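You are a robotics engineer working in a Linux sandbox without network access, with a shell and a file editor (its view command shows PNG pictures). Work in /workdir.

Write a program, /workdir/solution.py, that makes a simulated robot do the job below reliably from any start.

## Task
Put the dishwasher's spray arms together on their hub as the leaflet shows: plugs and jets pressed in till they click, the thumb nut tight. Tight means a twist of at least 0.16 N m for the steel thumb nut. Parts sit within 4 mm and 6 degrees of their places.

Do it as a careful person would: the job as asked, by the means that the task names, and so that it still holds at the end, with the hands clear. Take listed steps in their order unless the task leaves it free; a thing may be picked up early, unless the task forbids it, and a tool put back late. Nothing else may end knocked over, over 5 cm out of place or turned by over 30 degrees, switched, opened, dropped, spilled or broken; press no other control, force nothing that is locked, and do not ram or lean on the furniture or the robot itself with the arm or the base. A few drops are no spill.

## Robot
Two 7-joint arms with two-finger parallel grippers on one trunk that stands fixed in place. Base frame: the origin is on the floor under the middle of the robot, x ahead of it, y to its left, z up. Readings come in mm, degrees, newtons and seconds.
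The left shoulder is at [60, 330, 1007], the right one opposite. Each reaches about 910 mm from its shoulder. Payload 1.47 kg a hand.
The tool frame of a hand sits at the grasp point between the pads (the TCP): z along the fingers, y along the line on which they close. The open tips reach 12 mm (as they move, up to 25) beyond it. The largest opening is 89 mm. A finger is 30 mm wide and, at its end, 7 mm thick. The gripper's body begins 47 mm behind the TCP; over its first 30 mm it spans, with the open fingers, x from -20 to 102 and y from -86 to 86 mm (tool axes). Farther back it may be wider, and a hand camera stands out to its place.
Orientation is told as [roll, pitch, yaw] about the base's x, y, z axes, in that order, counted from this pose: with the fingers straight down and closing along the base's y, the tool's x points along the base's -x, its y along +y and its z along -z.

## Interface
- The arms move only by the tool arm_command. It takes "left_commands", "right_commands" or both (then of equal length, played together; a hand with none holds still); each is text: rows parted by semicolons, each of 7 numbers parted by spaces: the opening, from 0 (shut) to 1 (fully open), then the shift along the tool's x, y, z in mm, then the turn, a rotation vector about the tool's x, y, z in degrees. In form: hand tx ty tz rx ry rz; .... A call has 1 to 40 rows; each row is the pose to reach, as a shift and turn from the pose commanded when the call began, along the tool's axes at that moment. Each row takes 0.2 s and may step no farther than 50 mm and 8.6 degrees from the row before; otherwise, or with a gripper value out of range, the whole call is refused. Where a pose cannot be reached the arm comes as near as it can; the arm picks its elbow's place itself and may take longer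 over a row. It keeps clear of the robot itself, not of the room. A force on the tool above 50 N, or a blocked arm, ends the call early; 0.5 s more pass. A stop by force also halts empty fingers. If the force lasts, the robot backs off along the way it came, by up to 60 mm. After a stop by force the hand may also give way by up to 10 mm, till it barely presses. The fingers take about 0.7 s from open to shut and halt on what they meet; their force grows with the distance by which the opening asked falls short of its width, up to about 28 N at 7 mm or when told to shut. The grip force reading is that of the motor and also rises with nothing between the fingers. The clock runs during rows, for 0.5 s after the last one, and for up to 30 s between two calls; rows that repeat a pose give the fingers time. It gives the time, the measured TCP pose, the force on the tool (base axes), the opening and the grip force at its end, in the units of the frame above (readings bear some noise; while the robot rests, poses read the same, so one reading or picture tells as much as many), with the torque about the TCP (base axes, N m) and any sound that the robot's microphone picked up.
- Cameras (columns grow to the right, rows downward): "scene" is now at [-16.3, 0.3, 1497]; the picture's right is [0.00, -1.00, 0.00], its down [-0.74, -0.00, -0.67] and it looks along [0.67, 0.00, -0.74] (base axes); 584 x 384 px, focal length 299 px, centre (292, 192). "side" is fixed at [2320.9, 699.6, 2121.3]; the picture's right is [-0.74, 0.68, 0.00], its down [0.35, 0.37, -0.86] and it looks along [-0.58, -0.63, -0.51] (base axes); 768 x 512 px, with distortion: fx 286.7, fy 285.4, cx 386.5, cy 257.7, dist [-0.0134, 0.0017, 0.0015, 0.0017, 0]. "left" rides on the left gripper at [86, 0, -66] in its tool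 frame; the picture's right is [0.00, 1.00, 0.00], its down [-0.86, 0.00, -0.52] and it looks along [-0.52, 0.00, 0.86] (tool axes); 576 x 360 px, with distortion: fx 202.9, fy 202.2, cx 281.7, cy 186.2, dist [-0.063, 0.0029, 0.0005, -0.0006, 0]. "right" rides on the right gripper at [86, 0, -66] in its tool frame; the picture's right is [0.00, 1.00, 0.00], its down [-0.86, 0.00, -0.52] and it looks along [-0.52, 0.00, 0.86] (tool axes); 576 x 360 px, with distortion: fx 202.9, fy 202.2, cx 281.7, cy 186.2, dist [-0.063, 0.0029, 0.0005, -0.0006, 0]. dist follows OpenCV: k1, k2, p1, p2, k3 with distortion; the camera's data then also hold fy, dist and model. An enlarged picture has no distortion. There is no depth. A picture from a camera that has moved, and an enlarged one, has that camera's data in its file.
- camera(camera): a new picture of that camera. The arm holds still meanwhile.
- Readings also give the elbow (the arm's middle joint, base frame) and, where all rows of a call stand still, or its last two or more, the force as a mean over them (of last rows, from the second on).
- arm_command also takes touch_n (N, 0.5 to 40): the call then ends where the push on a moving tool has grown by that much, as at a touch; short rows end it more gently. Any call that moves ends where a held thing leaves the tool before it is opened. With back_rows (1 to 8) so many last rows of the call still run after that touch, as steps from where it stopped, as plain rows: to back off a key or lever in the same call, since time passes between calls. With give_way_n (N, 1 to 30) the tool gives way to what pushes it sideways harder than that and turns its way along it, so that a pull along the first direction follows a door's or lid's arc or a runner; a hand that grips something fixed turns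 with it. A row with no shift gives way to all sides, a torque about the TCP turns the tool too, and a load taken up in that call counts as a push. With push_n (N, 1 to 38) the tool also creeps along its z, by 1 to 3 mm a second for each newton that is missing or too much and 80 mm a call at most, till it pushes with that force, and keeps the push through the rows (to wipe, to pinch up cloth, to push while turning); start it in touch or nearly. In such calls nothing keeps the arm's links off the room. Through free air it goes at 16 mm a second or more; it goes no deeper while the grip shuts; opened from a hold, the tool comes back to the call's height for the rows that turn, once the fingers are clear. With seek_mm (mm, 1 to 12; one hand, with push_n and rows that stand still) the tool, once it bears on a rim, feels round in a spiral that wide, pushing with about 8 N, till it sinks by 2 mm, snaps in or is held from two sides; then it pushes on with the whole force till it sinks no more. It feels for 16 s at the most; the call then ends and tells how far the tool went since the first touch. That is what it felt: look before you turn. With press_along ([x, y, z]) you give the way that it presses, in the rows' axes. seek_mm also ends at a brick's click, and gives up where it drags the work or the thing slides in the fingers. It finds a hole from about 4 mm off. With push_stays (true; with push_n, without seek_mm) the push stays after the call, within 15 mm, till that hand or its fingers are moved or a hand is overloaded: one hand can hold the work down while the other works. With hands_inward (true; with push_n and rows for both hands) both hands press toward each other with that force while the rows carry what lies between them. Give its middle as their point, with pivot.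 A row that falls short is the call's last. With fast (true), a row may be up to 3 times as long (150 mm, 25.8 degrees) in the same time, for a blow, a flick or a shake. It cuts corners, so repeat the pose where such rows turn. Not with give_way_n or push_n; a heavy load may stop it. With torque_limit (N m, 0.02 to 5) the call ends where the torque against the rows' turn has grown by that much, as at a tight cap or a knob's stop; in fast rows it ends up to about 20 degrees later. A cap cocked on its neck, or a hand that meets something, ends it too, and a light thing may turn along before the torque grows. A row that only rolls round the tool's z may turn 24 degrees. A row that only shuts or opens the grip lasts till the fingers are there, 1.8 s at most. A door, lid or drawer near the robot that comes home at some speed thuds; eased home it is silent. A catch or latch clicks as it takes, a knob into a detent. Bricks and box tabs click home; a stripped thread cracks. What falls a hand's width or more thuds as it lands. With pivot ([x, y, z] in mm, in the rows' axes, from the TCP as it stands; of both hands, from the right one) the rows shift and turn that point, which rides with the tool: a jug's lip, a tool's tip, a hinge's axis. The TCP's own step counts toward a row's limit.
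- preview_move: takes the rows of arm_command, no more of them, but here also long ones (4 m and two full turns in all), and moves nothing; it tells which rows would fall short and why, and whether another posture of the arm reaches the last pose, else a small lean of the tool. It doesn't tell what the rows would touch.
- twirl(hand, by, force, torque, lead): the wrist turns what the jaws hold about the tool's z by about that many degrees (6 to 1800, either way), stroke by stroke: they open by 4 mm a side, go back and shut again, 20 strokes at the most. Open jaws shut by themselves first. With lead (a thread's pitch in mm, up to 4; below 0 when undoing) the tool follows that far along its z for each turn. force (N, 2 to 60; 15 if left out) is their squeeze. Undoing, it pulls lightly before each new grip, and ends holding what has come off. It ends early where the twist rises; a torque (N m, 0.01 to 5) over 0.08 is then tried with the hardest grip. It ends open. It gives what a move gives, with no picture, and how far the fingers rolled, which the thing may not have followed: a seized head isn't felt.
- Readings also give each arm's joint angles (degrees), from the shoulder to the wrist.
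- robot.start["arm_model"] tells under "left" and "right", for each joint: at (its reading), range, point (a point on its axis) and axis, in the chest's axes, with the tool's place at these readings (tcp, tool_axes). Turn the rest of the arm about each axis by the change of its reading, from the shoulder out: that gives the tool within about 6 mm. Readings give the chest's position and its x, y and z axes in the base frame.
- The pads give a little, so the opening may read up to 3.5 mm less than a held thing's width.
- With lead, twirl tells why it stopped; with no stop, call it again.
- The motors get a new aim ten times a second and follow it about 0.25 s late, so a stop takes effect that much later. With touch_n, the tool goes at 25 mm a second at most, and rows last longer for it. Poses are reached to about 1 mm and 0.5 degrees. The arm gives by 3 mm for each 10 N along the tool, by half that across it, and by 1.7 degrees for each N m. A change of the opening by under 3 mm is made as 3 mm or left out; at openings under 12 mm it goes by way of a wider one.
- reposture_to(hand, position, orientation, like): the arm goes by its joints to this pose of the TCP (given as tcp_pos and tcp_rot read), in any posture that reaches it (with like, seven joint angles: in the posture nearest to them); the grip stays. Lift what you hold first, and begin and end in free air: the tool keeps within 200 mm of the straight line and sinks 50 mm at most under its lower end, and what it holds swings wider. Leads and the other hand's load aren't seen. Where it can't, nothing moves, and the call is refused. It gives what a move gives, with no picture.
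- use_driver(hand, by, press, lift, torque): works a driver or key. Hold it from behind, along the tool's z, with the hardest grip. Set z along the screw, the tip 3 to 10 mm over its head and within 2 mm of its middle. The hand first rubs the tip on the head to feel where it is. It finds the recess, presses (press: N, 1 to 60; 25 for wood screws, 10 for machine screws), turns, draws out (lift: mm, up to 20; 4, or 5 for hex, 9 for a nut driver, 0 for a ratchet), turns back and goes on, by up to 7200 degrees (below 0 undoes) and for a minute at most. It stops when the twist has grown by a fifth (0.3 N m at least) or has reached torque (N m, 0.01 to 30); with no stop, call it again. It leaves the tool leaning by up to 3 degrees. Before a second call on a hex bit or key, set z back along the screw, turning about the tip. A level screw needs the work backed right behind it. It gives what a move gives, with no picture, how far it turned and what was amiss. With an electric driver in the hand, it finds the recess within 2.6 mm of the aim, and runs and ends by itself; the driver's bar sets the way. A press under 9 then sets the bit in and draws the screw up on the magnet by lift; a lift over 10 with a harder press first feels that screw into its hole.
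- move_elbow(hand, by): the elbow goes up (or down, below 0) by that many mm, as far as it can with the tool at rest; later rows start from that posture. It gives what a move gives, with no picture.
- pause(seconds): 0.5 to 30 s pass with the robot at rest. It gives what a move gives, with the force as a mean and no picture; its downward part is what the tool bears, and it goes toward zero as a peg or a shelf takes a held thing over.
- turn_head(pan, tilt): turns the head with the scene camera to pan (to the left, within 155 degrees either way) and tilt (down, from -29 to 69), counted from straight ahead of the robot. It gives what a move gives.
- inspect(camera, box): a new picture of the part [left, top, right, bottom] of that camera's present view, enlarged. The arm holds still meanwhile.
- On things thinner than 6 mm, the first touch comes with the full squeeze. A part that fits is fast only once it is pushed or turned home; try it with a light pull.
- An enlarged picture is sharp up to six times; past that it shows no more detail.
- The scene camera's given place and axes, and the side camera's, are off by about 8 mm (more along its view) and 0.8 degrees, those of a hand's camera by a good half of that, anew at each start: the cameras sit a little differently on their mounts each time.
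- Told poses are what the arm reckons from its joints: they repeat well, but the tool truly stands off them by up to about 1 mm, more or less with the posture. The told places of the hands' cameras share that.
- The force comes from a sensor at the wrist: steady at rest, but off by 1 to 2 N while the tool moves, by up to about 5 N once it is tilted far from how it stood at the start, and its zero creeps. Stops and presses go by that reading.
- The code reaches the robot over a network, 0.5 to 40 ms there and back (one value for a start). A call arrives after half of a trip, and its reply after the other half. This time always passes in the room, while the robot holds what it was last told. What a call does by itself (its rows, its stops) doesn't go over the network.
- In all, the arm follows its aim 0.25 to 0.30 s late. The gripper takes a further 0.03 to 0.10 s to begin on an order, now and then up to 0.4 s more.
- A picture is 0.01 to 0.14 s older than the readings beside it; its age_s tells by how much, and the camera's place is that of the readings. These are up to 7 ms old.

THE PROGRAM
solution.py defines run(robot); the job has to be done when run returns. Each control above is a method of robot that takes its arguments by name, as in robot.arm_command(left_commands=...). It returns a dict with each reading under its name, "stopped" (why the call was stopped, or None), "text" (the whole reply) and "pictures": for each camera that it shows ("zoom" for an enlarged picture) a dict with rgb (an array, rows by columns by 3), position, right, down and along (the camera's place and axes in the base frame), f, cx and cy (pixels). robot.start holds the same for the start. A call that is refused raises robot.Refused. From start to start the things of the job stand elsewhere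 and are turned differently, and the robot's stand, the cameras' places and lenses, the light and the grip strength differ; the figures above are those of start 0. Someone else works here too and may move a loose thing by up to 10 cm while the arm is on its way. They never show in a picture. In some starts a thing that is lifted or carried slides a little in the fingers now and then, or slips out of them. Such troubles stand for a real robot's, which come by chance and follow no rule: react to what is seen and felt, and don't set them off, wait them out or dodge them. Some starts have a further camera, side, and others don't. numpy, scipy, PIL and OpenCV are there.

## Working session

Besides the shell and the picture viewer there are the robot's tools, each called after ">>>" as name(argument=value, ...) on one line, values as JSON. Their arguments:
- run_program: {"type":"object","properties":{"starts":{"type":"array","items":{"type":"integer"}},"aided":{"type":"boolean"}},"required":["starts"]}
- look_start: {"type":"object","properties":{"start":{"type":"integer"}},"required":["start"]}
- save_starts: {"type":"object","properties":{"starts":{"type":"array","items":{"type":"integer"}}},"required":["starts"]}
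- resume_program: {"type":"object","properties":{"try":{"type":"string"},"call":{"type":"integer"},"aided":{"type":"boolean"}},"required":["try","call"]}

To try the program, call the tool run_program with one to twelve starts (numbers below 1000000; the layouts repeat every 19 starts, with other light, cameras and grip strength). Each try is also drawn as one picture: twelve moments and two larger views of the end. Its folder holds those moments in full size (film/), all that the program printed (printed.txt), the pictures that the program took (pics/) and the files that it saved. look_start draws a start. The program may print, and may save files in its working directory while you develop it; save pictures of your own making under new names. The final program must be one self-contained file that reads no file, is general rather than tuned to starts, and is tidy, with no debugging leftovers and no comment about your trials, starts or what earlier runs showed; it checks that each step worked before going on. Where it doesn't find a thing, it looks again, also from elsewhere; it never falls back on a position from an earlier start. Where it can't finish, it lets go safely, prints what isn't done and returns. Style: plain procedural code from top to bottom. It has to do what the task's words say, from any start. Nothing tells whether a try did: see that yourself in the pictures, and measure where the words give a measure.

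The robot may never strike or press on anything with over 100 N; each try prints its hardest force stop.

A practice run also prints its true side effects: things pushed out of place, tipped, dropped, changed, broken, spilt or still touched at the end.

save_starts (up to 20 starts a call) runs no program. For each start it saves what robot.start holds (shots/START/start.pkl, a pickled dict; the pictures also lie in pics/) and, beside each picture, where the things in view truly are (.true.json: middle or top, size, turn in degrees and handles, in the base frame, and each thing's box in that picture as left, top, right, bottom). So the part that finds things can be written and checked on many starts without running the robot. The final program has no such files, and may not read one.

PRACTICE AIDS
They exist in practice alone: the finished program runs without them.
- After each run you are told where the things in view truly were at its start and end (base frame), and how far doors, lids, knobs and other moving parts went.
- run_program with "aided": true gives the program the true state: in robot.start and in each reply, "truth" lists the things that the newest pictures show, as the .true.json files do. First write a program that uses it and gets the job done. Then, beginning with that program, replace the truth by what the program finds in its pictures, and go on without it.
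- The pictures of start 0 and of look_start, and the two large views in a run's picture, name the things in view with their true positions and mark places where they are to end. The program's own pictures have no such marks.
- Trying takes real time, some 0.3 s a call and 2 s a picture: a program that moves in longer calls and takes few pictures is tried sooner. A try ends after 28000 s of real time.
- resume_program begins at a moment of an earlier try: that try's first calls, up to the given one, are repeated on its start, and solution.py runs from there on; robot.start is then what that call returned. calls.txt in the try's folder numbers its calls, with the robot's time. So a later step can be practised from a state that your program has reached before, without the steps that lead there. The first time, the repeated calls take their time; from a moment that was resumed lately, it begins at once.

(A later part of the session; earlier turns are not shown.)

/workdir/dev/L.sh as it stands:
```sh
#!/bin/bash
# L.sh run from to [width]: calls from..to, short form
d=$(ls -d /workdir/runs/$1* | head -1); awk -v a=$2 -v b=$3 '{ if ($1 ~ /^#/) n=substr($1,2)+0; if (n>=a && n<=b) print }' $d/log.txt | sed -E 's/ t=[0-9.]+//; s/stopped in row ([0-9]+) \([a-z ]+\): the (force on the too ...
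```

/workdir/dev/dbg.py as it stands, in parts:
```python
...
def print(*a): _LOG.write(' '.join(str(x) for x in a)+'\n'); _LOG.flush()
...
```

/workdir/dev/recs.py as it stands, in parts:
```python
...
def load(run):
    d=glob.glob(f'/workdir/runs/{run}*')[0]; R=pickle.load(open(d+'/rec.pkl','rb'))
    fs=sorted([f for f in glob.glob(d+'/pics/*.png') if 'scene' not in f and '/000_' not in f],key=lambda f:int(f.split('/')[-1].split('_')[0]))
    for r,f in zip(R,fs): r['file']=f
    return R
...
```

```bash
cd /workdir && grep -n '^==' runs/027_start2/log.txt; J=1 dev/L.sh 027_start2 1 2000 400 | awk '/== the right blue/{f=1} f' | grep -E '^  #|==' | sed -E 's/F=[^w]* w=/w=/' | awk 'NR%4==0 || /==|reposture|REFUSED/' | cut -c1-150 | head -90
```

```text
1:== getting ready # 0 cpu 1
4:== checking the right camera # 2 cpu 1
16:== checking the left camera # 23 cpu 2
29:== the bearing ring # 45 cpu 3
90:== the thick arm # 110 cpu 6
127:== the plugs # 153 cpu 8
216:== the thin arm # 240 cpu 11
249:== the right blue jet # 279 cpu 14
292:== the left blue jet # 322 cpu 15
333:== the right yellow jet # 363 cpu 16
370:== the left yellow jet # 400 cpu 17
408:== the thumb nut # 438 cpu 18
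755:== clearing the hands # 796 cpu 30
758:== end # 798 cpu 30
== the right blue jet # 279 cpu 14
  #281 l p=470.5 429.6 980.9 r=0.2 14.9 -170 w=51.5 j=-4 -20 -10 139 -3 46 -2 reposture_to 
  #282 r p=570.4 -199.8 1009.7 r=0 33 179.9 w=89.0 j=24 -9 -9 132 -22 26 33  
  #289 r p=735.5 -214.9 819.3 r=0.1 40.1 -170.2 w=34.6 j=10 38 0 110 0 -8 -0  
  #294 r p=734.7 -215.5 808.9 r=-0.3 39.6 -170.9 w=16.0 j=10 39 -0 110 0 -8 0  
  #300 r p=821.9 -62.2 917.9 r=-0.6 40.4 -161.3 w=16.0 j=18 49 2 71 -2 20 2  
  #305 r p=821.4 -61.7 896 r=-0.2 39.7 -161 w=16.0 j=19 50 1 71 -2 18 2  
  #309 r p=824.8 -61.6 914.3 r=0 40.1 -160.5 w=32.3 j=18 50 2 70 -2 20 1  
  #314 r p=824.3 -61.3 893.9 r=-0.2 39.7 -161.1 w=0.0 j=19 51 1 70 -2 19 2  STOP9 force on the tool changed
  #318 r p=826.1 -60.8 891.4 r=-0.1 40.6 -161.1 w=0.0 j=19 52 1 70 -2 17 2  
  #322 r p=825.2 -61.7 927 r=0 39.8 -161 w=0.0 j=18 49 1 69 -2 22 2  
== the left blue jet # 322 cpu 15
  #327 r p=663.8 -164.2 927.9 r=0.4 39.9 -164.7 w=33.6 j=19 15 -3 124 2 1 -1  
  #333 r p=663.2 -161.5 784.1 r=-0.2 40 -164.6 w=33.6 j=14 36 2 123 3 -19 -4  
  #338 r p=624 202.2 927.8 r=-0.3 40.5 -136.8 w=16.0 j=41 41 3 84 -4 15 3  
  #344 r p=651.5 227.1 902.4 r=0 41.2 -136.5 w=16.0 j=41 51 3 71 -5 17 3  
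  #348 r p=651.5 228.6 878.9 r=-0.4 40.9 -137.3 w=31.7 j=42 53 2 70 -5 16 4  
  #353 r p=654.8 230.1 906.2 r=0.2 39.9 -136.4 w=0.0 j=41 52 3 67 -5 21 2  
  #357 r p=656.9 233 889.3 r=0.4 42.4 -136.4 w=0.0 j=42 54 2 68 -5 16 3  heard: snap
  #361 r p=653 230.7 891.9 r=-0.1 40.2 -137 w=0.0 j=42 53 3 68 -5 19 3  
== the right yellow jet # 363 cpu 16
  #364 r p=571.9 -200.1 1010.2 r=-0.1 33 -179.7 w=89.0 j=38 -10 -22 132 -26 27 35  
  #371 r p=717.2 -148.3 819.2 r=-0.1 40.2 -164.6 w=33.6 j=16 37 1 111 8 -8 -8  
  #376 r p=717 -148.5 809.6 r=-0.2 39.7 -164.7 w=16.0 j=15 38 2 111 8 -9 -8  
  #382 r p=778.7 13.4 919 r=-0.1 40.6 -154.2 w=16.0 j=28 46 -4 76 7 17 -5  
  #387 r p=777.9 14 896.7 r=-0.3 40.1 -154.8 w=16.0 j=29 48 -4 76 7 16 -4  
  #391 r p=779.5 15.3 914.7 r=-0.4 40.3 -154.4 w=31.7 j=28 47 -3 75 7 18 -5  
  #396 r p=779.3 15.9 897.7 r=-0.2 40.4 -154.6 w=0.0 j=28 48 -4 76 7 16 -4  STOP7 force on the tool changed
  #400 r p=784.5 18.5 929.3 r=-0.1 42.9 -154.6 w=0.0 j=28 46 -4 75 6 16 -4  
== the left yellow jet # 400 cpu 17
  #405 r p=682.4 -229.5 928.7 r=-0.3 40 -170.9 w=33.9 j=21 16 -10 122 21 2 -17  
  #411 r p=681.5 -230.1 785 r=0.4 39.8 -170.6 w=33.9 j=4 36 9 121 20 -18 -21  
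  #416 r p=667.4 128 930 r=0.6 40.9 -142.8 w=16.0 j=45 38 -9 88 14 13 -9  
  #422 r p=690.5 146.4 902.5 r=0.7 40.9 -142.4 w=16.0 j=43 46 -8 79 13 14 -9  
  #426 r p=689.9 147.5 883.7 r=0.4 40.9 -142.8 w=31.7 j=43 48 -7 79 13 12 -9  
  #431 r p=693.1 148.5 906 r=0.1 40.1 -143 w=0.0 j=43 47 -8 77 13 17 -8  
  #435 r p=696.1 151.6 895.8 r=-0.4 42.1 -143.3 w=0.0 j=42 48 -6 77 13 13 -9  
== the thumb nut # 438 cpu 18
  #447 r p=563.4 -265 859.6 r=0.4 39.9 -172.6 w=51.5 j=61 20 -67 143 -58 -26 59  
  #453 r p=562.4 -263.2 775.3 r=0.1 39.8 -172.8 w=33.6 j=54 43 -57 143 -42 -44 56  
  #458 r p=716.3 37.5 927 r=0.2 40 -118.4 w=33.6 j=168 -54 -127 82 -26 29 -27  
  #465 r p=739.9 80.5 904.3 r=-0.1 39.1 -118.6 w=33.6 j=176 -66 -122 65 -40 37 -21  
  #469 r p=737.3 83.3 899.5 r=0.4 39.2 -165.4 w=48.3 j=176 -83 -90 69 -115 68 56  
  #473 r p=737.9 85.6 901.8 r=0.4 40.5 -165.7 w=48.3 j=176 -83 -90 70 -117 68 57  
  #477 r p=737.3 85 901.5 r=-0.4 40.2 -166.6 w=48.0 j=175 -83 -90 70 -116 68 58  
  #481 r p=741.5 86.2 901.3 r=-0.3 40.1 -163.9 w=48.3 j=175 -86 -87 69 -118 68 53  
  #485 r p=738.9 87.6 900.9 r=0.1 40.2 -164 w=48.0 j=175 -84 -90 69 -116 67 55  
  #489 r p=739 85.3 900.6 r=-0.3 40 -164.5 w=48.0 j=175 -84 -90 69 -116 67 55  
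  #493 r p=740.6 83.6 900.3 r=-0.2 40.4 -166.3 w=48.3 j=175 -84 -90 69 -117 68 57  
  #497 r p=738.1 85.4 900.1 r=0.3 40.2 -165.5 w=48.3 j=176 -83 -90 69 -117 68 57  
  #501 r p=738 85.2 899.6 r=-0.3 40.7 -166.2 w=48.0 j=175 -83 -90 70 -117 67 58  
  #505 r p=740.4 85.6 899.6 r=0.1 39.6 -163 w=47.7 j=175 -85 -88 69 -117 68 52  
  #509 r p=741.2 86.1 899.7 r=-0.4 40.8 -164.9 w=48.3 j=175 -84 -90 69 -117 66 56  
  #513 r p=740.5 85.9 898.5 r=0.2 39.9 -162.5 w=48.3 j=175 -84 -89 69 -116 66 53  
  #517 r p=739.6 85.4 898.9 r=-0.2 39.9 -163.7 w=48.0 j=175 -84 -89 69 -116 67 54  
  #521 r p=739.2 85.2 898.5 r=-0.3 40 -165.8 w=48.0 j=176 -84 -90 69 -116 68 56  
  #525 r p=735.9 84.9 898 r=0.2 40.1 -167.3 w=48.0 j=176 -86 -87 70 -120 71 58  
  #529 r p=735.1 84.7 898.1 r=-0.3 40.8 -168.6 w=48.0 j=176 -85 -88 71 -120 70 60  
  #533 r p=737.4 85 897 r=-0.2 39.6 -166.4 w=48.0 j=176 -84 -90 69 -116 68 57  
  #537 r p=738.6 85.3 897.5 r=-0.2 40.4 -166.4 w=48.0 j=176 -84 -90 70 -117 68 58  
  #541 r p=741.4 86 897.2 r=0 40.2 -162.8 w=48.0 j=175 -85 -88 69 -117 66 53  
  #545 r p=743.5 86.9 897.1 r=0.5 40 -160.9 w=47.7 j=175 -85 -88 68 -116 66 50  
  #549 r p=743.5 86.5 896 r=0.1 40.3 -161.6 w=48.3 j=175 -85 -89 68 -116 65 51  
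  #553 r p=742.5 86.2 896.8 r=-0.2 40.2 -162.1 w=48.3 j=175 -86 -88 69 -117 66 52  
  #557 r p=742.1 86.3 896.2 r=0.1 40.1 -164.3 w=48.3 j=176 -86 -87 69 -119 68 54  
  #561 r p=736.4 84.9 895.7 r=-0.3 40.4 -167.2 w=48.0 j=175 -86 -87 71 -120 70 58  
  #565 r p=737 84.7 894.8 r=-0.2 40.1 -166.6 w=48.0 j=175 -86 -87 70 -120 70 57  
  #569 r p=735.9 84.9 895.2 r=-0.1 40.3 -167.9 w=48.3 j=176 -84 -89 70 -119 70 59  
  #573 r p=735.4 84.7 894.8 r=-0.4 40.6 -168.7 w=48.3 j=176 -85 -89 70 -120 70 60  
  #577 r p=737.2 84.9 894.2 r=-0.4 39.8 -166.6 w=48.3 j=176 -84 -90 70 -117 68 58  
  #581 r p=740.8 85.5 894.8 r=0.4 40.2 -163.9 w=48.3 j=175 -85 -89 69 -118 67 54  
  #585 r p=741.8 85.3 894.2 r=0.1 40 -161.4 w=48.0 j=174 -85 -89 69 -116 65 51  
  #589 r p=744.6 87.1 892.7 r=1 39.9 -157.5 w=48.0 j=175 -86 -89 68 -115 64 47  
  #593 r p=747.2 88.2 893.9 r=0.5 40 -156.4 w=48.3 j=175 -86 -88 67 -115 63 45  
  #597 r p=747.9 88.3 891.9 r=0.1 40.4 -156.8 w=47.7 j=174 -88 -86 68 -117 64 45  
  #601 r p=746.8 87.7 893.1 r=0.1 40.2 -158.4 w=47.7 j=175 -87 -87 68 -116 64 47  
  #605 r p=745 86.1 893 r=-0.5 40.2 -161.6 w=48.0 j=175 -87 -88 68 -117 65 51  
  #609 r p=742.1 87.4 893.5 r=-0.1 40.2 -162.9 w=48.3 j=175 -85 -90 69 -116 65 53  
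  #613 r p=736.7 86.7 893.5 r=-0.2 40.1 -166.3 w=48.3 j=176 -84 -90 70 -118 68 58  
  #617 r p=738.5 75.2 893.9 r=0 40.9 -172.6 w=48.0 j=176 -86 -87 71 -124 74 63  
  #621 r p=738.4 75.5 894 r=0 40.9 -172.5 w=48.0 j=176 -86 -87 71 -123 74 63  
  #625 r p=738.4 75.5 894 r=0 40.9 -172.5 w=48.0 j=176 -86 -87 71 -123 74 63  
  #629 r p=738.4 75.5 894.1 r=0 40.9 -172.5 w=48.0 j=176 -86 -87 71 -123 74 63  
  #633 r p=738.4 75.5 894.1 r=0 40.9 -172.5 w=48.0 j=176 -86 -87 71 -123 74 63  
  #637 r p=738.4 75.5 894.2 r=0 40.9 -172.5 w=48.0 j=176 -86 -87 71 -123 74 63  
  #641 r p=738.4 75.5 894.2 r=0.1 40.9 -172.5 w=48.0 j=176 -86 -87 71 -123 74 63  
  #645 r p=738.4 75.5 894.2 r=0 40.9 -172.5 w=48.0 j=176 -86 -87 71 -123 74 63  
  #649 r p=738.4 75.5 894.3 r=0 40.9 -172.5 w=48.0 j=176 -86 -87 71 -123 74 63  
  #653 r p=738.3 75.5 894.3 r=0.1 40.9 -172.5 w=32.6 j=176 -86 -87 71 -123 74 63  right hand out of reach, approached as far as the arm can: row 1 (ro
  #657 r p=570.7 -199.8 1010.7 r=-0.2 33 179.6 w=89.0 j=120 -80 -63 126 -97 93 67  
```

```bash
cd /workdir && cat dev/kin.py; python3 - <<'E'
import pickle
s=pickle.load(open('shots/0/start.pkl','rb'))
import json
print(s.keys())
print(json.dumps(s['arm_model'],default=str)[:3000])
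E
```

```text
import numpy as np,pickle
from scipy.spatial.transform import Rotation as Rot
from scipy.optimize import least_squares
M=pickle.load(open('/workdir/shots/0/start.pkl','rb'))['arm_model']
def fk(h,q,pts=False):
    m=M[h]; P=np.array(m['point'],float); A=np.array(m['axis'],float); t=np.array(m['tcp'],float); R=np.array(m['tool_axes'],float).T
    for i in range(7):
        G=Rot.from_rotvec(A[i]/np.linalg.norm(A[i])*(q[i]-m['at'][i]),degrees=True).as_matrix(); o=P[i].copy()
        P[i+1:]=(P[i+1:]-o)@G.T+o; A[i+1:]=A[i+1:]@G.T; t=G@(t-o)+o; R=G@R
    c=np.array([0,0,1007.])
    return (t+c,R,P+c) if pts else (t+c,R)
def ik(h,p,R,q0,w=0.01):
    def f(q):
        t,Q=fk(h,q); return np.r_[t-p,3*Rot.from_matrix(Q@R.T).as_rotvec(degrees=True),w*(q-q0),0.05*q[2]]
    rg=np.array(M[h]['range']); s=least_squares(f,np.clip(q0,rg[:,0]+1,rg[:,1]-1),bounds=rg.T); return s.x.round(1),np.abs(s.fun[:6]).max().round(2)
dict_keys(['stopped', 'text', 'time_s', 'left_tcp_pos', 'left_tcp_rot', 'left_ft_force', 'left_torque', 'left_gripper_width', 'left_gripper_force', 'left_joint angles', 'left_elbow', 'right_tcp_pos', 'right_tcp_rot', 'right_ft_force', 'right_torque', 'right_gripper_width', 'right_gripper_force', 'right_joint angles', 'right_elbow', 'chest position', 'chest axes', 'head pan, tilt', 'pictures', 'arm_model'])
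{"left": {"at": [39.01, -16.45, -14.81, 123.73, -4.33, 72.28, -153.81], "range": [[-175.0, 175.0], [-116.0, 118.0], [-175.0, 175.0], [-3.0, 181.0], [-175.0, 175.0], [-95.0, 178.0], [-175.0, 175.0]], "point": [[60.0, 330.0, 0.0], [60.0, 330.0, 0.0], [-4.5, 382.2, 281.0], [41.8, 362.0, 295.4], [358.5, 213.3, 264.6], [358.5, 213.3, 264.6], [426.6, 179.9, 167.5]], "axis": [[0.0, 0.0, -1.0], [0.6295, 0.777, 0.0], [0.22, -0.1782, -0.9591], [0.4181, 0.9055, -0.0724], [-0.8552, 0.4192, 0.3049], [0.4401, 0.898, -0.0004], [0.0007, 0.0002, 1.0]], "slides": [false, false, false, false, false, false, false], "tcp": [426.5, 179.9, 17.7], "tool_axes": [[-1.0, -0.0014, 0.0007], [-0.0014, 1.0, -0.0002], [-0.0007, -0.0002, -1.0]]}, "right": {"at": [94.0, -46.23, -59.94, 123.99, -38.87, 85.0, -131.94], "range": [[-175.0, 175.0], [-116.0, 118.0], [-175.0, 175.0], [-3.0, 181.0], [-175.0, 175.0], [-95.0, 178.0], [-175.0, 175.0]], "point": [[60.0, -330.0, 0.0], [60.0, -330.0, 0.0], [74.8, -541.1, 202.7], [118.8, -519.8, 221.7], [387.1, -295.2, 252.1], [387.1, -295.2, 252.1], [438.1, -238.8, 155.1]], "axis": [[0.0, 0.0, 1.0], [-0.9976, -0.0698, 0.0], [0.0504, -0.7204, 0.6917], [-0.5415, 0.5622, 0.625], [0.6676, 0.7394, -0.0867], [-0.7422, 0.6702, -0.0002], [0.0004, 0.0002, -1.0]], "slides": [false, false, false, false, false, false, false], "tcp": [438.1, -238.8, 5.3], "tool_axes": [[-1.0, 0.0024, -0.0004], [0.0024, 1.0, 0.0002], [0.0004, 0.0002, -1.0]]}}
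```

```bash
cd /workdir && J=1 dev/L.sh 027_start2 436 470 400 | sed -E 's/F=[^w]* w=/w=/' | cut -c1-200; echo; J=1 dev/L.sh 027_start2 70 112 400 | sed -E 's/F=[^w]* w=/w=/' | grep '#' | cut -c1-250
```

```text
  #436 r p=697.9 152.9 896 r=-0.3 42.8 -143.3 w=0.0 j=42 48 -6 77 13 12 -9  heard: snap | stopped in row 10 (right hand): the arm was blocked; the commanded pose is now the measured one
  #437 r p=696.9 152.7 896.2 r=-0.3 42.7 -143.2 w=0.0 j=42 48 -6 78 13 12 -9  
  #438 r p=697.3 153.1 931.2 r=-0.3 42.7 -143.2 w=0.0 j=43 46 -7 76 12 16 -8  
== the thumb nut # 438 cpu 18
  #439 r p=568.7 -199 1010.2 r=-0.1 32.9 180 w=89.0 j=61 -13 -44 131 -36 30 43  
  #440 r p=571.3 -201.2 1009.8 r=-0.1 32.8 179.9 w=89.0 j=62 -12 -44 131 -35 30 42  
> 122 examine right nut 14 q=[0.47] [ 568.2 -264.3  750.5] z=[0. 0. 1.] yaw=0.0 err=[ 0.2 -1.3 -2.5] tyaw=15.0 tilt=0
> 123 examine right nut 14 q=[0.27] [794.5 212.1 746.5] z=[0. 0. 1.] yaw=0.0 err=[226.5 475.1  -6.5] tyaw=15.0 tilt=0
> 124 examine right nut 14 q=[0.22] [749.2 313.1 746.6] z=[0. 0. 1.] yaw=0.0 err=[181.2 576.1  -6.4] tyaw=15.0 tilt=0
> 125 examine right nut 14 q=[] [672.5 420.  759.1] z=[0. 0. 1.] yaw=0.0 err=[104.5 683.    6.1] tyaw=15.0 tilt=0
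  #446 r p=562.1 -264.9 927.7 r=-0.1 40.3 -172.8 w=51.5 j=50 -5 -51 145 -50 -3 41  
  #447 r p=563.4 -265 859.6 r=0.4 39.9 -172.6 w=51.5 j=61 20 -67 143 -58 -26 59  
> 126 examine right nut 14 q=[0.46] [ 567.9 -263.4  750.8] z=[0. 0. 1.] yaw=0.0 err=[-0.1 -0.4 -2.2] tyaw=15.0 tilt=0
  #449 r p=562.3 -264.3 810.7 r=-0.2 40.2 -172.4 w=51.5 j=56 35 -61 144 -48 -39 56  
> 127 examine right nut 6 q=[0.44] [ 567.8 -263.4  750.8] z=[0. 0. 1.] yaw=0.0 err=[-0.2 -0.4 -2.2] tyaw=15.0 tilt=0
  #451 r p=562.6 -264.6 797.3 r=0.1 39.8 -172.3 w=51.5 j=56 38 -60 143 -46 -41 57  
  #452 r p=562.4 -263.5 775.2 r=0.2 39.8 -172.3 w=51.5 j=54 43 -57 143 -42 -44 56  
  #453 r p=562.4 -263.2 775.3 r=0.1 39.8 -172.8 w=33.6 j=54 43 -57 143 -42 -44 56  
  #454 r p=562.1 -263.2 800.4 r=0.1 39.8 -172.8 w=33.6 j=56 37 -60 144 -46 -39 56  
> 128 see_held right q=[0.62] nut mid=[-10.9   0.2  21.5] pitch=39.9 err=[-0.5 -0.7 -1.1] tyaw=16.0 tilt=0
  #456 r p=561.1 -264.5 928.1 r=0.1 40 -172.7 w=33.6 j=52 -6 -53 145 -51 -2 42  
  #457 r p=716.1 39.7 928 r=0.1 40 -118.4 w=33.6 j=168 -54 -127 82 -26 29 -27  
  #458 r p=716.3 37.5 927 r=0.2 40 -118.4 w=33.6 j=168 -54 -127 82 -26 29 -27  
> 130 see_hub right q=[0.58, 0.5] True [742.4  85.9 737.9] err=[-0.6 -0.1 -2.6] tyaw=-92.0 tilt=0
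  #461 r p=739.7 80.9 923.7 r=0.1 40 -118.5 w=33.6 j=175 -65 -122 65 -39 37 -21  
  #462 r p=739.8 81.3 913.1 r=0.2 39.8 -118.9 w=33.6 j=176 -65 -122 66 -40 36 -20  
> 131 see_held right q=[0.65] nut mid=[-10.2  -0.3  21.5] pitch=39.2 err=[-0.5  0.6 -0.9] tyaw=70.0 tilt=0
  #464 r p=740 80.5 907.5 r=-0.1 39.1 -118.6 w=33.6 j=176 -66 -122 65 -39 37 -21  
  #465 r p=739.9 80.5 904.3 r=-0.1 39.1 -118.6 w=33.6 j=176 -66 -122 65 -40 37 -21  
  #466 r p=739.7 81.4 902.1 r=0.5 39.4 -118.2 w=33.6 j=176 -66 -123 66 -40 36 -21  
  #467 r p=739.8 81.5 900.6 r=0.4 39.4 -118.3 w=33.6 j=176 -66 -123 66 -40 36 -21  STOP3 force on the tool changed
  #468 r p=736.1 84.7 900.6 r=0.6 39.6 -165.3 w=32.6 j=176 -83 -90 70 -116 68 56  right hand out of reach, approached as far as the arm can: row 10 (row 10: joint 1 at its end (1 is at the shoulder); 
  #469 r p=737.3 83.3 899.5 r=0.4 39.2 -165.4 w=48.3 j=176 -83 -90 69 -115 68 56  
  #470 r p=740.5 82.1 901.9 r=0.2 40.3 -108.5 w=48.3 j=174 -93 -77 55 -83 62 -26  

  #70 l p=693.8 103.2 968.8 r=0.1 40 164.3 w=45.4 j=14 19 5 110 -17 11 18  
  #73 l p=471.2 431 981.8 r=-0.2 15.1 -170.4 w=45.4 j=-7 -20 -6 139 -2 46 -3  
  #74 r p=570.9 -200.2 1009.7 r=0.1 32.7 179.8 w=89.0 j=5 -9 11 132 -16 26 29  
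  #75 r p=569.5 -199.9 1009.7 r=0 33.2 -179.7 w=89.0 j=5 -10 11 133 -16 25 28  
  #78 r p=543.2 -193.8 857.3 r=0 39.8 -164.2 w=57.9 j=-18 11 27 129 -138 -2 129  
  #80 r p=543.7 -193.4 807.8 r=0.1 40.2 -164.2 w=57.9 j=-24 20 35 130 -148 7 135  
  #82 r p=543.3 -193.2 794.7 r=0.2 40.2 -164.2 w=57.9 j=-25 22 35 130 -149 10 136  
  #83 r p=543.2 -193 772.5 r=-0.1 39.8 -164.3 w=57.9 j=-23 26 34 129 -152 12 137  
  #84 r p=543.2 -193 772.6 r=-0.1 39.7 -164.2 w=40.0 j=-23 26 34 129 -152 12 137  
  #85 r p=543.2 -193.6 796.9 r=-0.1 39.8 -164.3 w=40.0 j=-24 21 34 130 -149 8 136  
  #87 r p=543 -193.7 928.5 r=-0.1 39.7 -164.2 w=40.0 j=-87 28 98 141 -86 19 64  
  #88 r p=468.7 -429.9 979.6 r=-0.2 15.2 170 w=40.0 j=-120 50 119 136 -52 66 35  
  #89 reposture_to REFUSED it found no way there; nothing moved
  #90 r p=471 -429.9 979.3 r=0 14.8 170.1 w=40.0 j=-119 50 119 135 -52 66 35  
  #91 r p=698.6 56.7 928.2 r=-0.1 38.9 -149 w=40.0 j=-11 53 59 86 -74 36 42  
  #92 r p=696.3 57.4 925.3 r=-0.1 38.8 -148.6 w=40.0 j=-12 54 59 86 -74 35 42  
  #95 r p=739 83.1 922.1 r=-0.1 38.8 -148.5 w=40.0 j=-2 62 58 70 -72 39 34  
  #96 r p=738.3 83.2 910.9 r=-0.1 38.8 -149 w=40.0 j=-2 62 56 70 -72 38 35  
  #98 r p=738.4 84 907.7 r=0.1 38.1 -148.4 w=40.0 j=-2 62 56 69 -72 39 34  
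  #99 r p=738.8 82.5 905 r=-0.1 38.8 -148.6 w=40.0 j=-2 62 56 70 -73 37 35  
  #100 r p=739 84.8 901.5 r=-0.2 38.1 -148.9 w=40.0 j=-1 63 56 69 -72 38 35  
  #101 r p=738.9 84.4 814.6 r=-0.2 38.1 -148.9 w=40.0 j=1 70 50 68 -79 31 40  
  #102 r p=738.8 83.2 815 r=-0.2 38.1 -148.9 w=40.0 j=1 70 50 68 -79 31 40  STOP4 force on the tool changed
  #103 r p=738.9 83.1 815.1 r=-0.2 38.1 -148.9 w=56.0 j=1 70 50 68 -79 31 40  
  #104 r p=717.2 69.4 875.9 r=-0.2 38.1 -148.9 w=56.0 j=-5 60 53 78 -75 33 41  
  #105 r p=717 69.4 927.3 r=-0.2 38.1 -149 w=56.0 j=-7 56 58 78 -71 38 37  
  #106 r p=661.1 37.3 963.8 r=0 42.4 -148.7 w=56.0 j=-19 42 61 98 -74 28 47  
  #107 r p=662.8 36.6 962.7 r=0.2 41.6 -148.5 w=56.0 j=-19 42 61 98 -73 29 46  
== the thick arm # 110 cpu 6
  #111 r p=470.6 -430.3 979.8 r=-0.1 14.9 170.2 w=56.0 j=-120 48 119 136 -50 65 34  
  #112 r p=469.6 -429.4 979.8 r=0.2 14.8 170.2 w=56.0 j=-5 -20 -9 140 -3 46 -2 reposture_to 
```

```bash
cd /workdir && grep -h -B1 'reposture_to' runs/027_*/log.txt | grep -v '^--' | sed -E 's/F=[^w]* w=/w=/' | cut -c1-160 | head -60; grep -c REFUSED runs/02[2-7]*/log.txt
```

```text
== getting ready # 0 cpu 0
  #1 t=3.5 r p=500.1 -300 980.3 r=-0.1 14.7 179.9 w=88.8 j=4 -16 0 136 -1 45 5 reposture_to 
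  #2 t=7.3 l p=499.8 299.7 980.2 r=-0.1 14.8 -179.8 w=88.8 j=4 -16 0 136 -2 45 6 reposture_to 
  #271 t=336.2 l p=469.6 430.3 980.6 r=0.2 14.7 -169.7 w=52.5 j=114 30 -133 138 31 52 -28  
  #272 t=339.6 l p=469.9 429.6 979.9 r=0.2 15 -170.3 w=52.5 j=-4 -20 -9 140 -3 46 -2 reposture_to 
  #414 t=528.6 r p=469.7 -430.5 980.5 r=0 15 170 w=15.7 j=-89 -49 60 135 52 67 -43  
  #415 t=531.0 r p=469.7 -429.6 979.5 r=0.1 15.1 169.9 w=15.7 j=-4 -20 -9 140 -3 45 -1 reposture_to 
== getting ready # 0 cpu 0
  #1 t=3.6 r p=499.9 -300 979.7 r=0.1 14.8 -179.9 w=88.9 j=4 -16 0 136 -2 45 5 reposture_to 
  #2 t=7.2 l p=499.7 300.2 980 r=0.1 15 180 w=88.9 j=5 -16 -0 136 -2 45 5 reposture_to 
  #89 t=113.8 r p=469.8 -429.9 979.9 r=0.1 15.2 170 w=39.6 j=-119 50 119 136 -52 66 35  
  #90 reposture_to REFUSED it found no way there; nothing moved
  #112 t=141.8 r p=469.2 -430.4 981.9 r=-0.2 14.8 169.9 w=55.4 j=-120 48 120 135 -50 65 34  
  #113 t=145.4 r p=470.1 -430.3 979.6 r=0 14.9 169.9 w=55.4 j=-4 -20 -9 140 -3 46 -1 reposture_to 
  #296 t=363.5 l p=470.5 430.6 982.5 r=0 15.2 -170.2 w=52.6 j=106 35 -128 137 38 55 -33  
  #297 t=366.6 l p=469.8 430.3 980.1 r=0.1 14.9 -170.1 w=52.6 j=-4 -20 -9 140 -3 46 -2 reposture_to 
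  #646 t=916.0 r p=469.3 -429.6 981.8 r=0.3 15.2 170 w=48.2 j=68 -60 -62 135 -60 75 40  
  #647 t=918.2 r p=470.1 -430 979.4 r=0 14.9 169.9 w=48.2 j=-4 -20 -9 140 -3 46 -1 reposture_to 
== getting ready # 0 cpu 1
  #1 t=3.6 r p=500.3 -299.7 979.8 r=0.3 15.2 -179.9 w=89.0 j=4 -16 0 136 -2 45 6 reposture_to 
  #2 t=7.5 l p=500.1 300.2 979.6 r=0.2 15.1 179.9 w=89.0 j=3 -16 1 136 -1 45 4 reposture_to 
  #88 t=113.2 r p=468.7 -429.9 979.6 r=-0.2 15.2 170 w=40.0 j=-120 50 119 136 -52 66 35  
  #89 reposture_to REFUSED it found no way there; nothing moved
  #111 t=141.0 r p=470.6 -430.3 979.8 r=-0.1 14.9 170.2 w=56.0 j=-120 48 119 136 -50 65 34  
  #112 t=144.4 r p=469.6 -429.4 979.8 r=0.2 14.8 170.2 w=56.0 j=-5 -20 -9 140 -3 46 -2 reposture_to 
  #280 t=353.8 l p=471.1 429.9 982.9 r=0 14.9 -170.1 w=51.5 j=107 34 -128 137 36 55 -32  
  #281 t=357.2 l p=470.5 429.6 980.9 r=0.2 14.9 -170 w=51.5 j=-4 -20 -10 139 -3 46 -2 reposture_to 
  #797 t=1004.9 r p=471.1 -430.8 978.9 r=-0.1 15.1 170.1 w=89.0 j=87 -91 -56 132 -79 106 50  
  #798 t=1007.5 r p=470.6 -429.3 979.4 r=0.3 15.1 170.1 w=89.0 j=-5 -20 -9 140 -3 45 -1 reposture_to 
== getting ready # 0 cpu 0
  #1 t=3.6 r p=500.1 -300.3 979.2 r=0 15 -179.9 w=88.7 j=4 -16 1 136 -1 45 5 reposture_to 
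  #2 t=7.6 l p=500.2 300 979.5 r=-0.1 14.9 179.9 w=88.7 j=2 -16 2 136 -1 45 5 reposture_to 
runs/022_start10/log.txt:5
runs/022_start18/log.txt:1
runs/022_start3/log.txt:0
runs/022_start9/log.txt:0
runs/023_start9/log.txt:0
runs/024_start9/log.txt:0
runs/025_start9/log.txt:0
runs/026_start10/log.txt:0
runs/027_start0/log.txt:0
runs/027_start1/log.txt:1
runs/027_start2/log.txt:1
runs/027_start4/log.txt:0
```

```bash
cd /workdir && for s in 0 1 4; do n=$(grep '== the thumb nut' runs/027_start$s/log.txt | sed -E 's/.*# ([0-9]+).*/\1/'); m=$(grep '== lining' runs/027_start$s/log.txt | sed -E 's/.*# ([0-9]+).*/\1/'); echo "start $s $n $m"; J=1 dev/L.sh 027_start$s $((n+20)) $m 400 | grep -E 'w=4[78]|not|reach' | sed -E 's/F=[^w]* w=/w=/' | awk 'NR%7==0 || /not|reach/' | cut -c1-170; done
```

```text
start 0 440 578
  #483 r p=730.2 83.5 899.6 r=-0.1 40.2 171.2 w=48.0 j=62 61 -46 64 12 37 47  
  #496 r p=734.1 77.1 899.2 r=0 39.9 -108.4 w=48.0 j=11 55 25 63 15 38 -60  
  #511 r p=728.7 83.4 897 r=-0.6 40.2 171.2 w=48.3 j=61 59 -42 66 7 36 49  
  #524 r p=733.3 75.4 896.4 r=0 40.4 -108.3 w=48.3 j=7 56 31 65 9 37 -58  
  #539 r p=730.4 82.5 896.1 r=-0.3 40.1 171.3 w=48.3 j=59 59 -39 65 3 36 51  
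  #552 r p=733.6 78.5 894.6 r=0 39.9 -108.5 w=48.3 j=6 58 34 64 3 37 -54  
  #577 r p=732.7 79 894.2 r=-0.1 40 -150.2 w=48.3 j=32 46 -1 80 -1 14 3  
start 1 454 717
  #484 r p=740.7 85.7 903.6 r=-0.2 40.4 -165.6 w=32.8 j=176 -86 -87 69 -119 69 55  right hand out of reach, approached as far as the arm can: row 10 (row 10: joint 1 at i
  #488 r p=740.2 85.5 901.9 r=-0.4 40.7 -165.9 w=32.8 j=175 -84 -90 69 -117 67 57  right hand out of reach, approached as far as the arm can: row 12 (row 12: joint 1 at i
  #490 r p=743.4 83.8 903.3 r=-0.5 39.6 -108.9 w=48.2 j=175 -89 -82 52 -76 61 -28  
  #492 r p=741.4 85.8 903.5 r=0 39.8 -162.8 w=33.1 j=175 -84 -89 68 -115 66 52  right hand out of reach, approached as far as the arm can: row 11 (row 11: joint 1 at its 
  #496 r p=744.1 86.9 902.9 r=0 40.2 -161.7 w=33.5 j=175 -84 -89 68 -115 65 51  right hand out of reach, approached as far as the arm can: row 11 (row 11: joint 1 at its 
  #500 r p=745.2 87 902.4 r=0.4 40.3 -160 w=33.5 j=175 -86 -88 68 -116 66 49  right hand out of reach, approached as far as the arm can: row 11 (row 11: joint 1 at its en
  #504 r p=745.3 86.9 902.4 r=-0.1 40.4 -161 w=32.8 j=175 -85 -88 68 -116 65 50  right hand out of reach, approached as far as the arm can: row 11 (row 11: joint 1 at its
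  #508 r p=743.8 86.7 902.4 r=-0.4 40.5 -162.1 w=32.8 j=175 -84 -90 68 -115 64 52  right hand out of reach, approached as far as the arm can: row 11 (row 11: joint 1 at i
  #509 r p=743.8 86.7 902.4 r=-0.4 40.5 -162.1 w=48.2 j=175 -84 -90 68 -115 64 52  
  #512 r p=741.7 85.8 901.4 r=-0.2 40.1 -163.2 w=32.8 j=175 -84 -90 69 -115 66 53  right hand out of reach, approached as far as the arm can: row 11 (row 11: joint 1 at i
  #516 r p=739.4 85.4 901.6 r=-0.5 39.7 -165.6 w=33.1 j=176 -84 -90 69 -116 68 56  right hand out of reach, approached as far as the arm can: row 12 (row 12: joint 1 at i
  #520 r p=736 84.7 901.3 r=-0.4 40 -167.8 w=33.1 j=176 -83 -90 70 -117 69 59  right hand out of reach, approached as far as the arm can: row 12 (row 12: joint 1 at its e
  #524 r p=735.8 85 900.9 r=-0.3 40.2 -168 w=32.8 j=176 -84 -88 70 -119 70 59  right hand out of reach, approached as far as the arm can: row 12 (row 12: joint 1 at its e
  #528 r p=735.9 84.8 899.5 r=-0.2 40 -167.9 w=32.8 j=176 -83 -90 70 -117 69 59  right hand out of reach, approached as far as the arm can: row 12 (row 12: joint 1 at its
  #529 r p=736 84.8 899.6 r=-0.1 40 -167.8 w=48.2 j=176 -83 -90 70 -117 69 59  
  #532 r p=738.3 84.9 901.1 r=-0.5 40.5 -167.5 w=32.8 j=176 -84 -90 70 -118 69 58  right hand out of reach, approached as far as the arm can: row 12 (row 12: joint 1 at i
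  #536 r p=740.4 84.1 900.9 r=0.1 40 -163.6 w=32.8 j=175 -85 -88 69 -117 68 54  right hand out of reach, approached as far as the arm can: row 11 (row 11: joint 1 at its 
  #540 r p=745 85.5 898.7 r=1 39.9 -158.7 w=32.8 j=175 -84 -90 68 -114 64 48  right hand out of reach, approached as far as the arm can: row 10 (row 10: joint 1 at its en
  #541 r p=744.7 85.7 898.7 r=1 39.9 -158.6 w=47.9 j=175 -84 -90 68 -114 64 48  
  #544 r p=748.1 86.7 899.6 r=0.5 40.1 -157.4 w=32.4 j=175 -85 -89 67 -114 63 46  right hand out of reach, approached as far as the arm can: row 10 (row 10: joint 1 at it
  #548 r p=748.8 87.4 899.3 r=0.7 40.1 -156 w=32.8 j=175 -86 -88 67 -114 63 44  right hand out of reach, approached as far as the arm can: row 10 (row 10: joint 1 at its 
  #552 r p=749.1 87.1 898.4 r=0.6 40.4 -156.3 w=32.4 j=175 -87 -87 67 -116 64 44  right hand out of reach, approached as far as the arm can: row 10 (row 10: joint 1 at it
  #556 r p=747.8 86.5 898.8 r=-0.1 40.4 -159.8 w=32.8 j=175 -85 -90 67 -115 63 49  right hand out of reach, approached as far as the arm can: row 11 (row 11: joint 1 at i
  #560 r p=744.9 85.2 899.2 r=-0.3 40.6 -162.2 w=32.8 j=175 -84 -90 68 -116 65 52  right hand out of reach, approached as far as the arm can: row 11 (row 11: joint 1 at i
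  #561 r p=744.9 85.1 899.3 r=-0.3 40.5 -162.3 w=47.9 j=175 -84 -90 68 -116 65 52  
  #564 r p=741.8 84.4 898.6 r=0 39.9 -163.7 w=32.8 j=175 -85 -88 69 -117 68 53  right hand out of reach, approached as far as the arm can: row 11 (row 11: joint 1 at its 
  #568 r p=744.4 81.5 898.4 r=0.1 41.2 -168.7 w=32.8 j=176 -85 -89 69 -120 70 59  right hand out of reach, approached as far as the arm can: row 12 (row 12: joint 1 at it
  #572 r p=735.2 79.8 896.9 r=0.1 39.7 -169.9 w=33.1 j=176 -84 -90 70 -118 71 61  right hand out of reach, approached as far as the arm can: row 12 (row 12: joint 1 at it
  #573 r p=735.1 79.2 896.8 r=0.2 39.7 -169.8 w=47.5 j=176 -83 -90 70 -118 71 61  
  #576 r p=738 80.3 896.2 r=-0.1 40 -169 w=32.8 j=176 -85 -88 70 -119 71 60  right hand out of reach, approached as far as the arm can: row 12 (row 12: joint 1 at its end
  #580 r p=740.9 81.5 898.1 r=-0.6 40.2 -168 w=32.8 j=176 -86 -88 69 -120 70 58  right hand out of reach, approached as far as the arm can: row 12 (row 12: joint 1 at its
  #582 r p=742 82.9 896.5 r=-0.9 39.4 -109.5 w=48.2 j=175 -92 -78 53 -82 63 -27  
  #584 r p=743.4 82 897.3 r=-0.7 39.8 -165.3 w=32.8 j=175 -85 -88 69 -117 68 54  right hand out of reach, approached as far as the arm can: row 11 (row 11: joint 1 at its
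  #588 r p=747.6 83.1 896.3 r=1.1 40.1 -160.3 w=32.8 j=175 -85 -89 68 -116 65 50  right hand out of reach, approached as far as the arm can: row 11 (row 11: joint 1 at it
  #592 r p=749.7 83.9 896.4 r=0.2 40.3 -160.3 w=32.8 j=175 -85 -90 67 -115 64 49  right hand out of reach, approached as far as the arm can: row 11 (row 11: joint 1 at it
  #593 r p=749.6 83.8 896.4 r=0.3 40.3 -160.3 w=47.9 j=175 -85 -90 67 -115 64 49  
  #596 r p=749.6 83.8 895.7 r=0.4 39.9 -157.9 w=32.8 j=175 -86 -89 67 -114 63 46  right hand out of reach, approached as far as the arm can: row 10 (row 10: joint 1 at it
  #600 r p=749.9 84 894.8 r=0.6 40.1 -157.8 w=33.5 j=175 -87 -87 67 -116 64 46  right hand out of reach, approached as far as the arm can: row 10 (row 10: joint 1 at its 
  #602 r p=752.7 79.2 896.1 r=-0.1 40.7 -109.6 w=47.9 j=175 -90 -83 51 -76 59 -28  
  #604 r p=748.4 83.4 896.4 r=-0.1 40.1 -161.6 w=33.5 j=175 -86 -88 67 -116 65 50  right hand out of reach, approached as far as the arm can: row 11 (row 11: joint 1 at i
  #608 r p=745.7 82.4 894.4 r=-0.3 40.4 -164.5 w=32.8 j=175 -86 -88 68 -118 67 54  right hand out of reach, approached as far as the arm can: row 11 (row 11: joint 1 at i
  #612 r p=742 83.3 894.9 r=-0.3 40.1 -166.4 w=32.8 j=176 -84 -90 68 -117 67 57  right hand out of reach, approached as far as the arm can: row 12 (row 12: joint 1 at its
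  #616 r p=739.2 82.4 896.7 r=-0.5 39.6 -167.9 w=32.8 j=176 -87 -86 69 -120 71 57  right hand out of reach, approached as far as the arm can: row 12 (row 12: joint 1 at i
  #620 r p=735 82.2 895.7 r=-0.1 40.2 -169.4 w=33.8 j=176 -85 -89 70 -120 71 61  right hand out of reach, approached as far as the arm can: row 12 (row 12: joint 1 at its
  #624 r p=736.1 82.3 890.6 r=-0.5 39.7 -170.2 w=32.8 j=176 -85 -89 70 -120 71 61  right hand out of reach, approached as far as the arm can: row 12 (row 12: joint 1 at i
  #626 r p=749.2 67.9 893.4 r=0.5 39.8 -110.4 w=48.2 j=173 -94 -76 56 -86 62 -25  
  #628 r p=735.9 82.2 894.2 r=-0.2 40.3 -170.3 w=32.8 j=176 -84 -90 70 -119 71 62  right hand out of reach, approached as far as the arm can: row 12 (row 12: joint 1 at i
  #632 r p=736.8 80.4 892.5 r=-0.2 39.9 -169.7 w=32.8 j=176 -85 -88 70 -120 71 60  right hand out of reach, approached as far as the arm can: row 12 (row 12: joint 1 at i
  #636 r p=742.5 77.3 894.8 r=0.4 40.4 -167.3 w=32.8 j=175 -85 -89 70 -119 69 58  right hand out of reach, approached as far as the arm can: row 12 (row 12: joint 1 at it
  #637 r p=742.7 77.3 894.6 r=0.4 40.3 -167.2 w=48.2 j=175 -85 -89 70 -119 69 58  
  #640 r p=742.2 76.4 893.6 r=1 39.5 -162.7 w=32.8 j=174 -85 -89 70 -116 67 53  right hand out of reach, approached as far as the arm can: row 11 (row 11: joint 1 at its 
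  #642 r p=736.1 102.5 892.5 r=-0.9 40.5 -110.7 w=48.2 j=176 -86 -92 55 -69 53 -25  right hand out of reach, approached as far as the arm can: row 8 (row 8: joint 1 at it
the thumb nut: the nut is not where it was
  #645 r p=735.6 100.3 910.7 r=-1 40.6 -111.1 w=48.2 j=175 -85 -91 55 -69 55 -24  right hand out of reach, approached as far as the arm can: row 2 (row 2: joint 1 at its 
  #647 r p=470.1 -430 979.4 r=0 14.9 169.9 w=48.2 j=-4 -20 -9 140 -3 46 -1 reposture_to 
  #669 r p=737.1 68.1 893.1 r=0 39.8 -109.4 w=47.9 j=0 61 44 65 -10 37 -47  
  #684 r p=734.3 75 890.1 r=0 39.8 170.4 w=47.9 j=53 56 -28 64 -12 37 59  
  #697 r p=738.3 72.4 892.7 r=-0.4 40.2 -109.5 w=48.2 j=2 61 42 64 -8 37 -49  
start 4 469 645
  #512 r p=722 89.7 900.7 r=-0.3 40.2 172.2 w=47.9 j=70 68 -61 65 34 40 36  
  #525 r p=726.6 84.4 899.6 r=0.5 40.1 -107.6 w=47.9 j=26 52 1 64 41 42 -72  
  #540 r p=722.8 88.3 899 r=-0.4 40 171.6 w=47.9 j=68 65 -56 65 26 39 40  
  #553 r p=726.9 88.9 898.1 r=-0.1 40.3 -107.7 w=47.9 j=18 53 14 63 28 40 -66  
  #568 r p=721.9 89.5 897.8 r=0 40.1 172.6 w=48.5 j=66 63 -51 66 20 37 42  
  #581 r p=720 88.9 895.8 r=-0.5 39.8 -108 w=48.5 j=15 53 20 66 22 38 -63  
the thumb nut: the nut is not where it was
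  #592 r p=717.6 100.8 925.3 r=-1 40.5 -107.8 w=47.6 j=15 52 21 63 20 41 -60  
  #614 r p=719.4 80.9 894.7 r=0 40 -148.1 w=48.5 j=22 45 12 83 -23 14 16  
  #627 r p=722.4 78.5 893.9 r=0.4 40 -108.2 w=47.9 j=-3 61 49 69 -17 35 -44  
```

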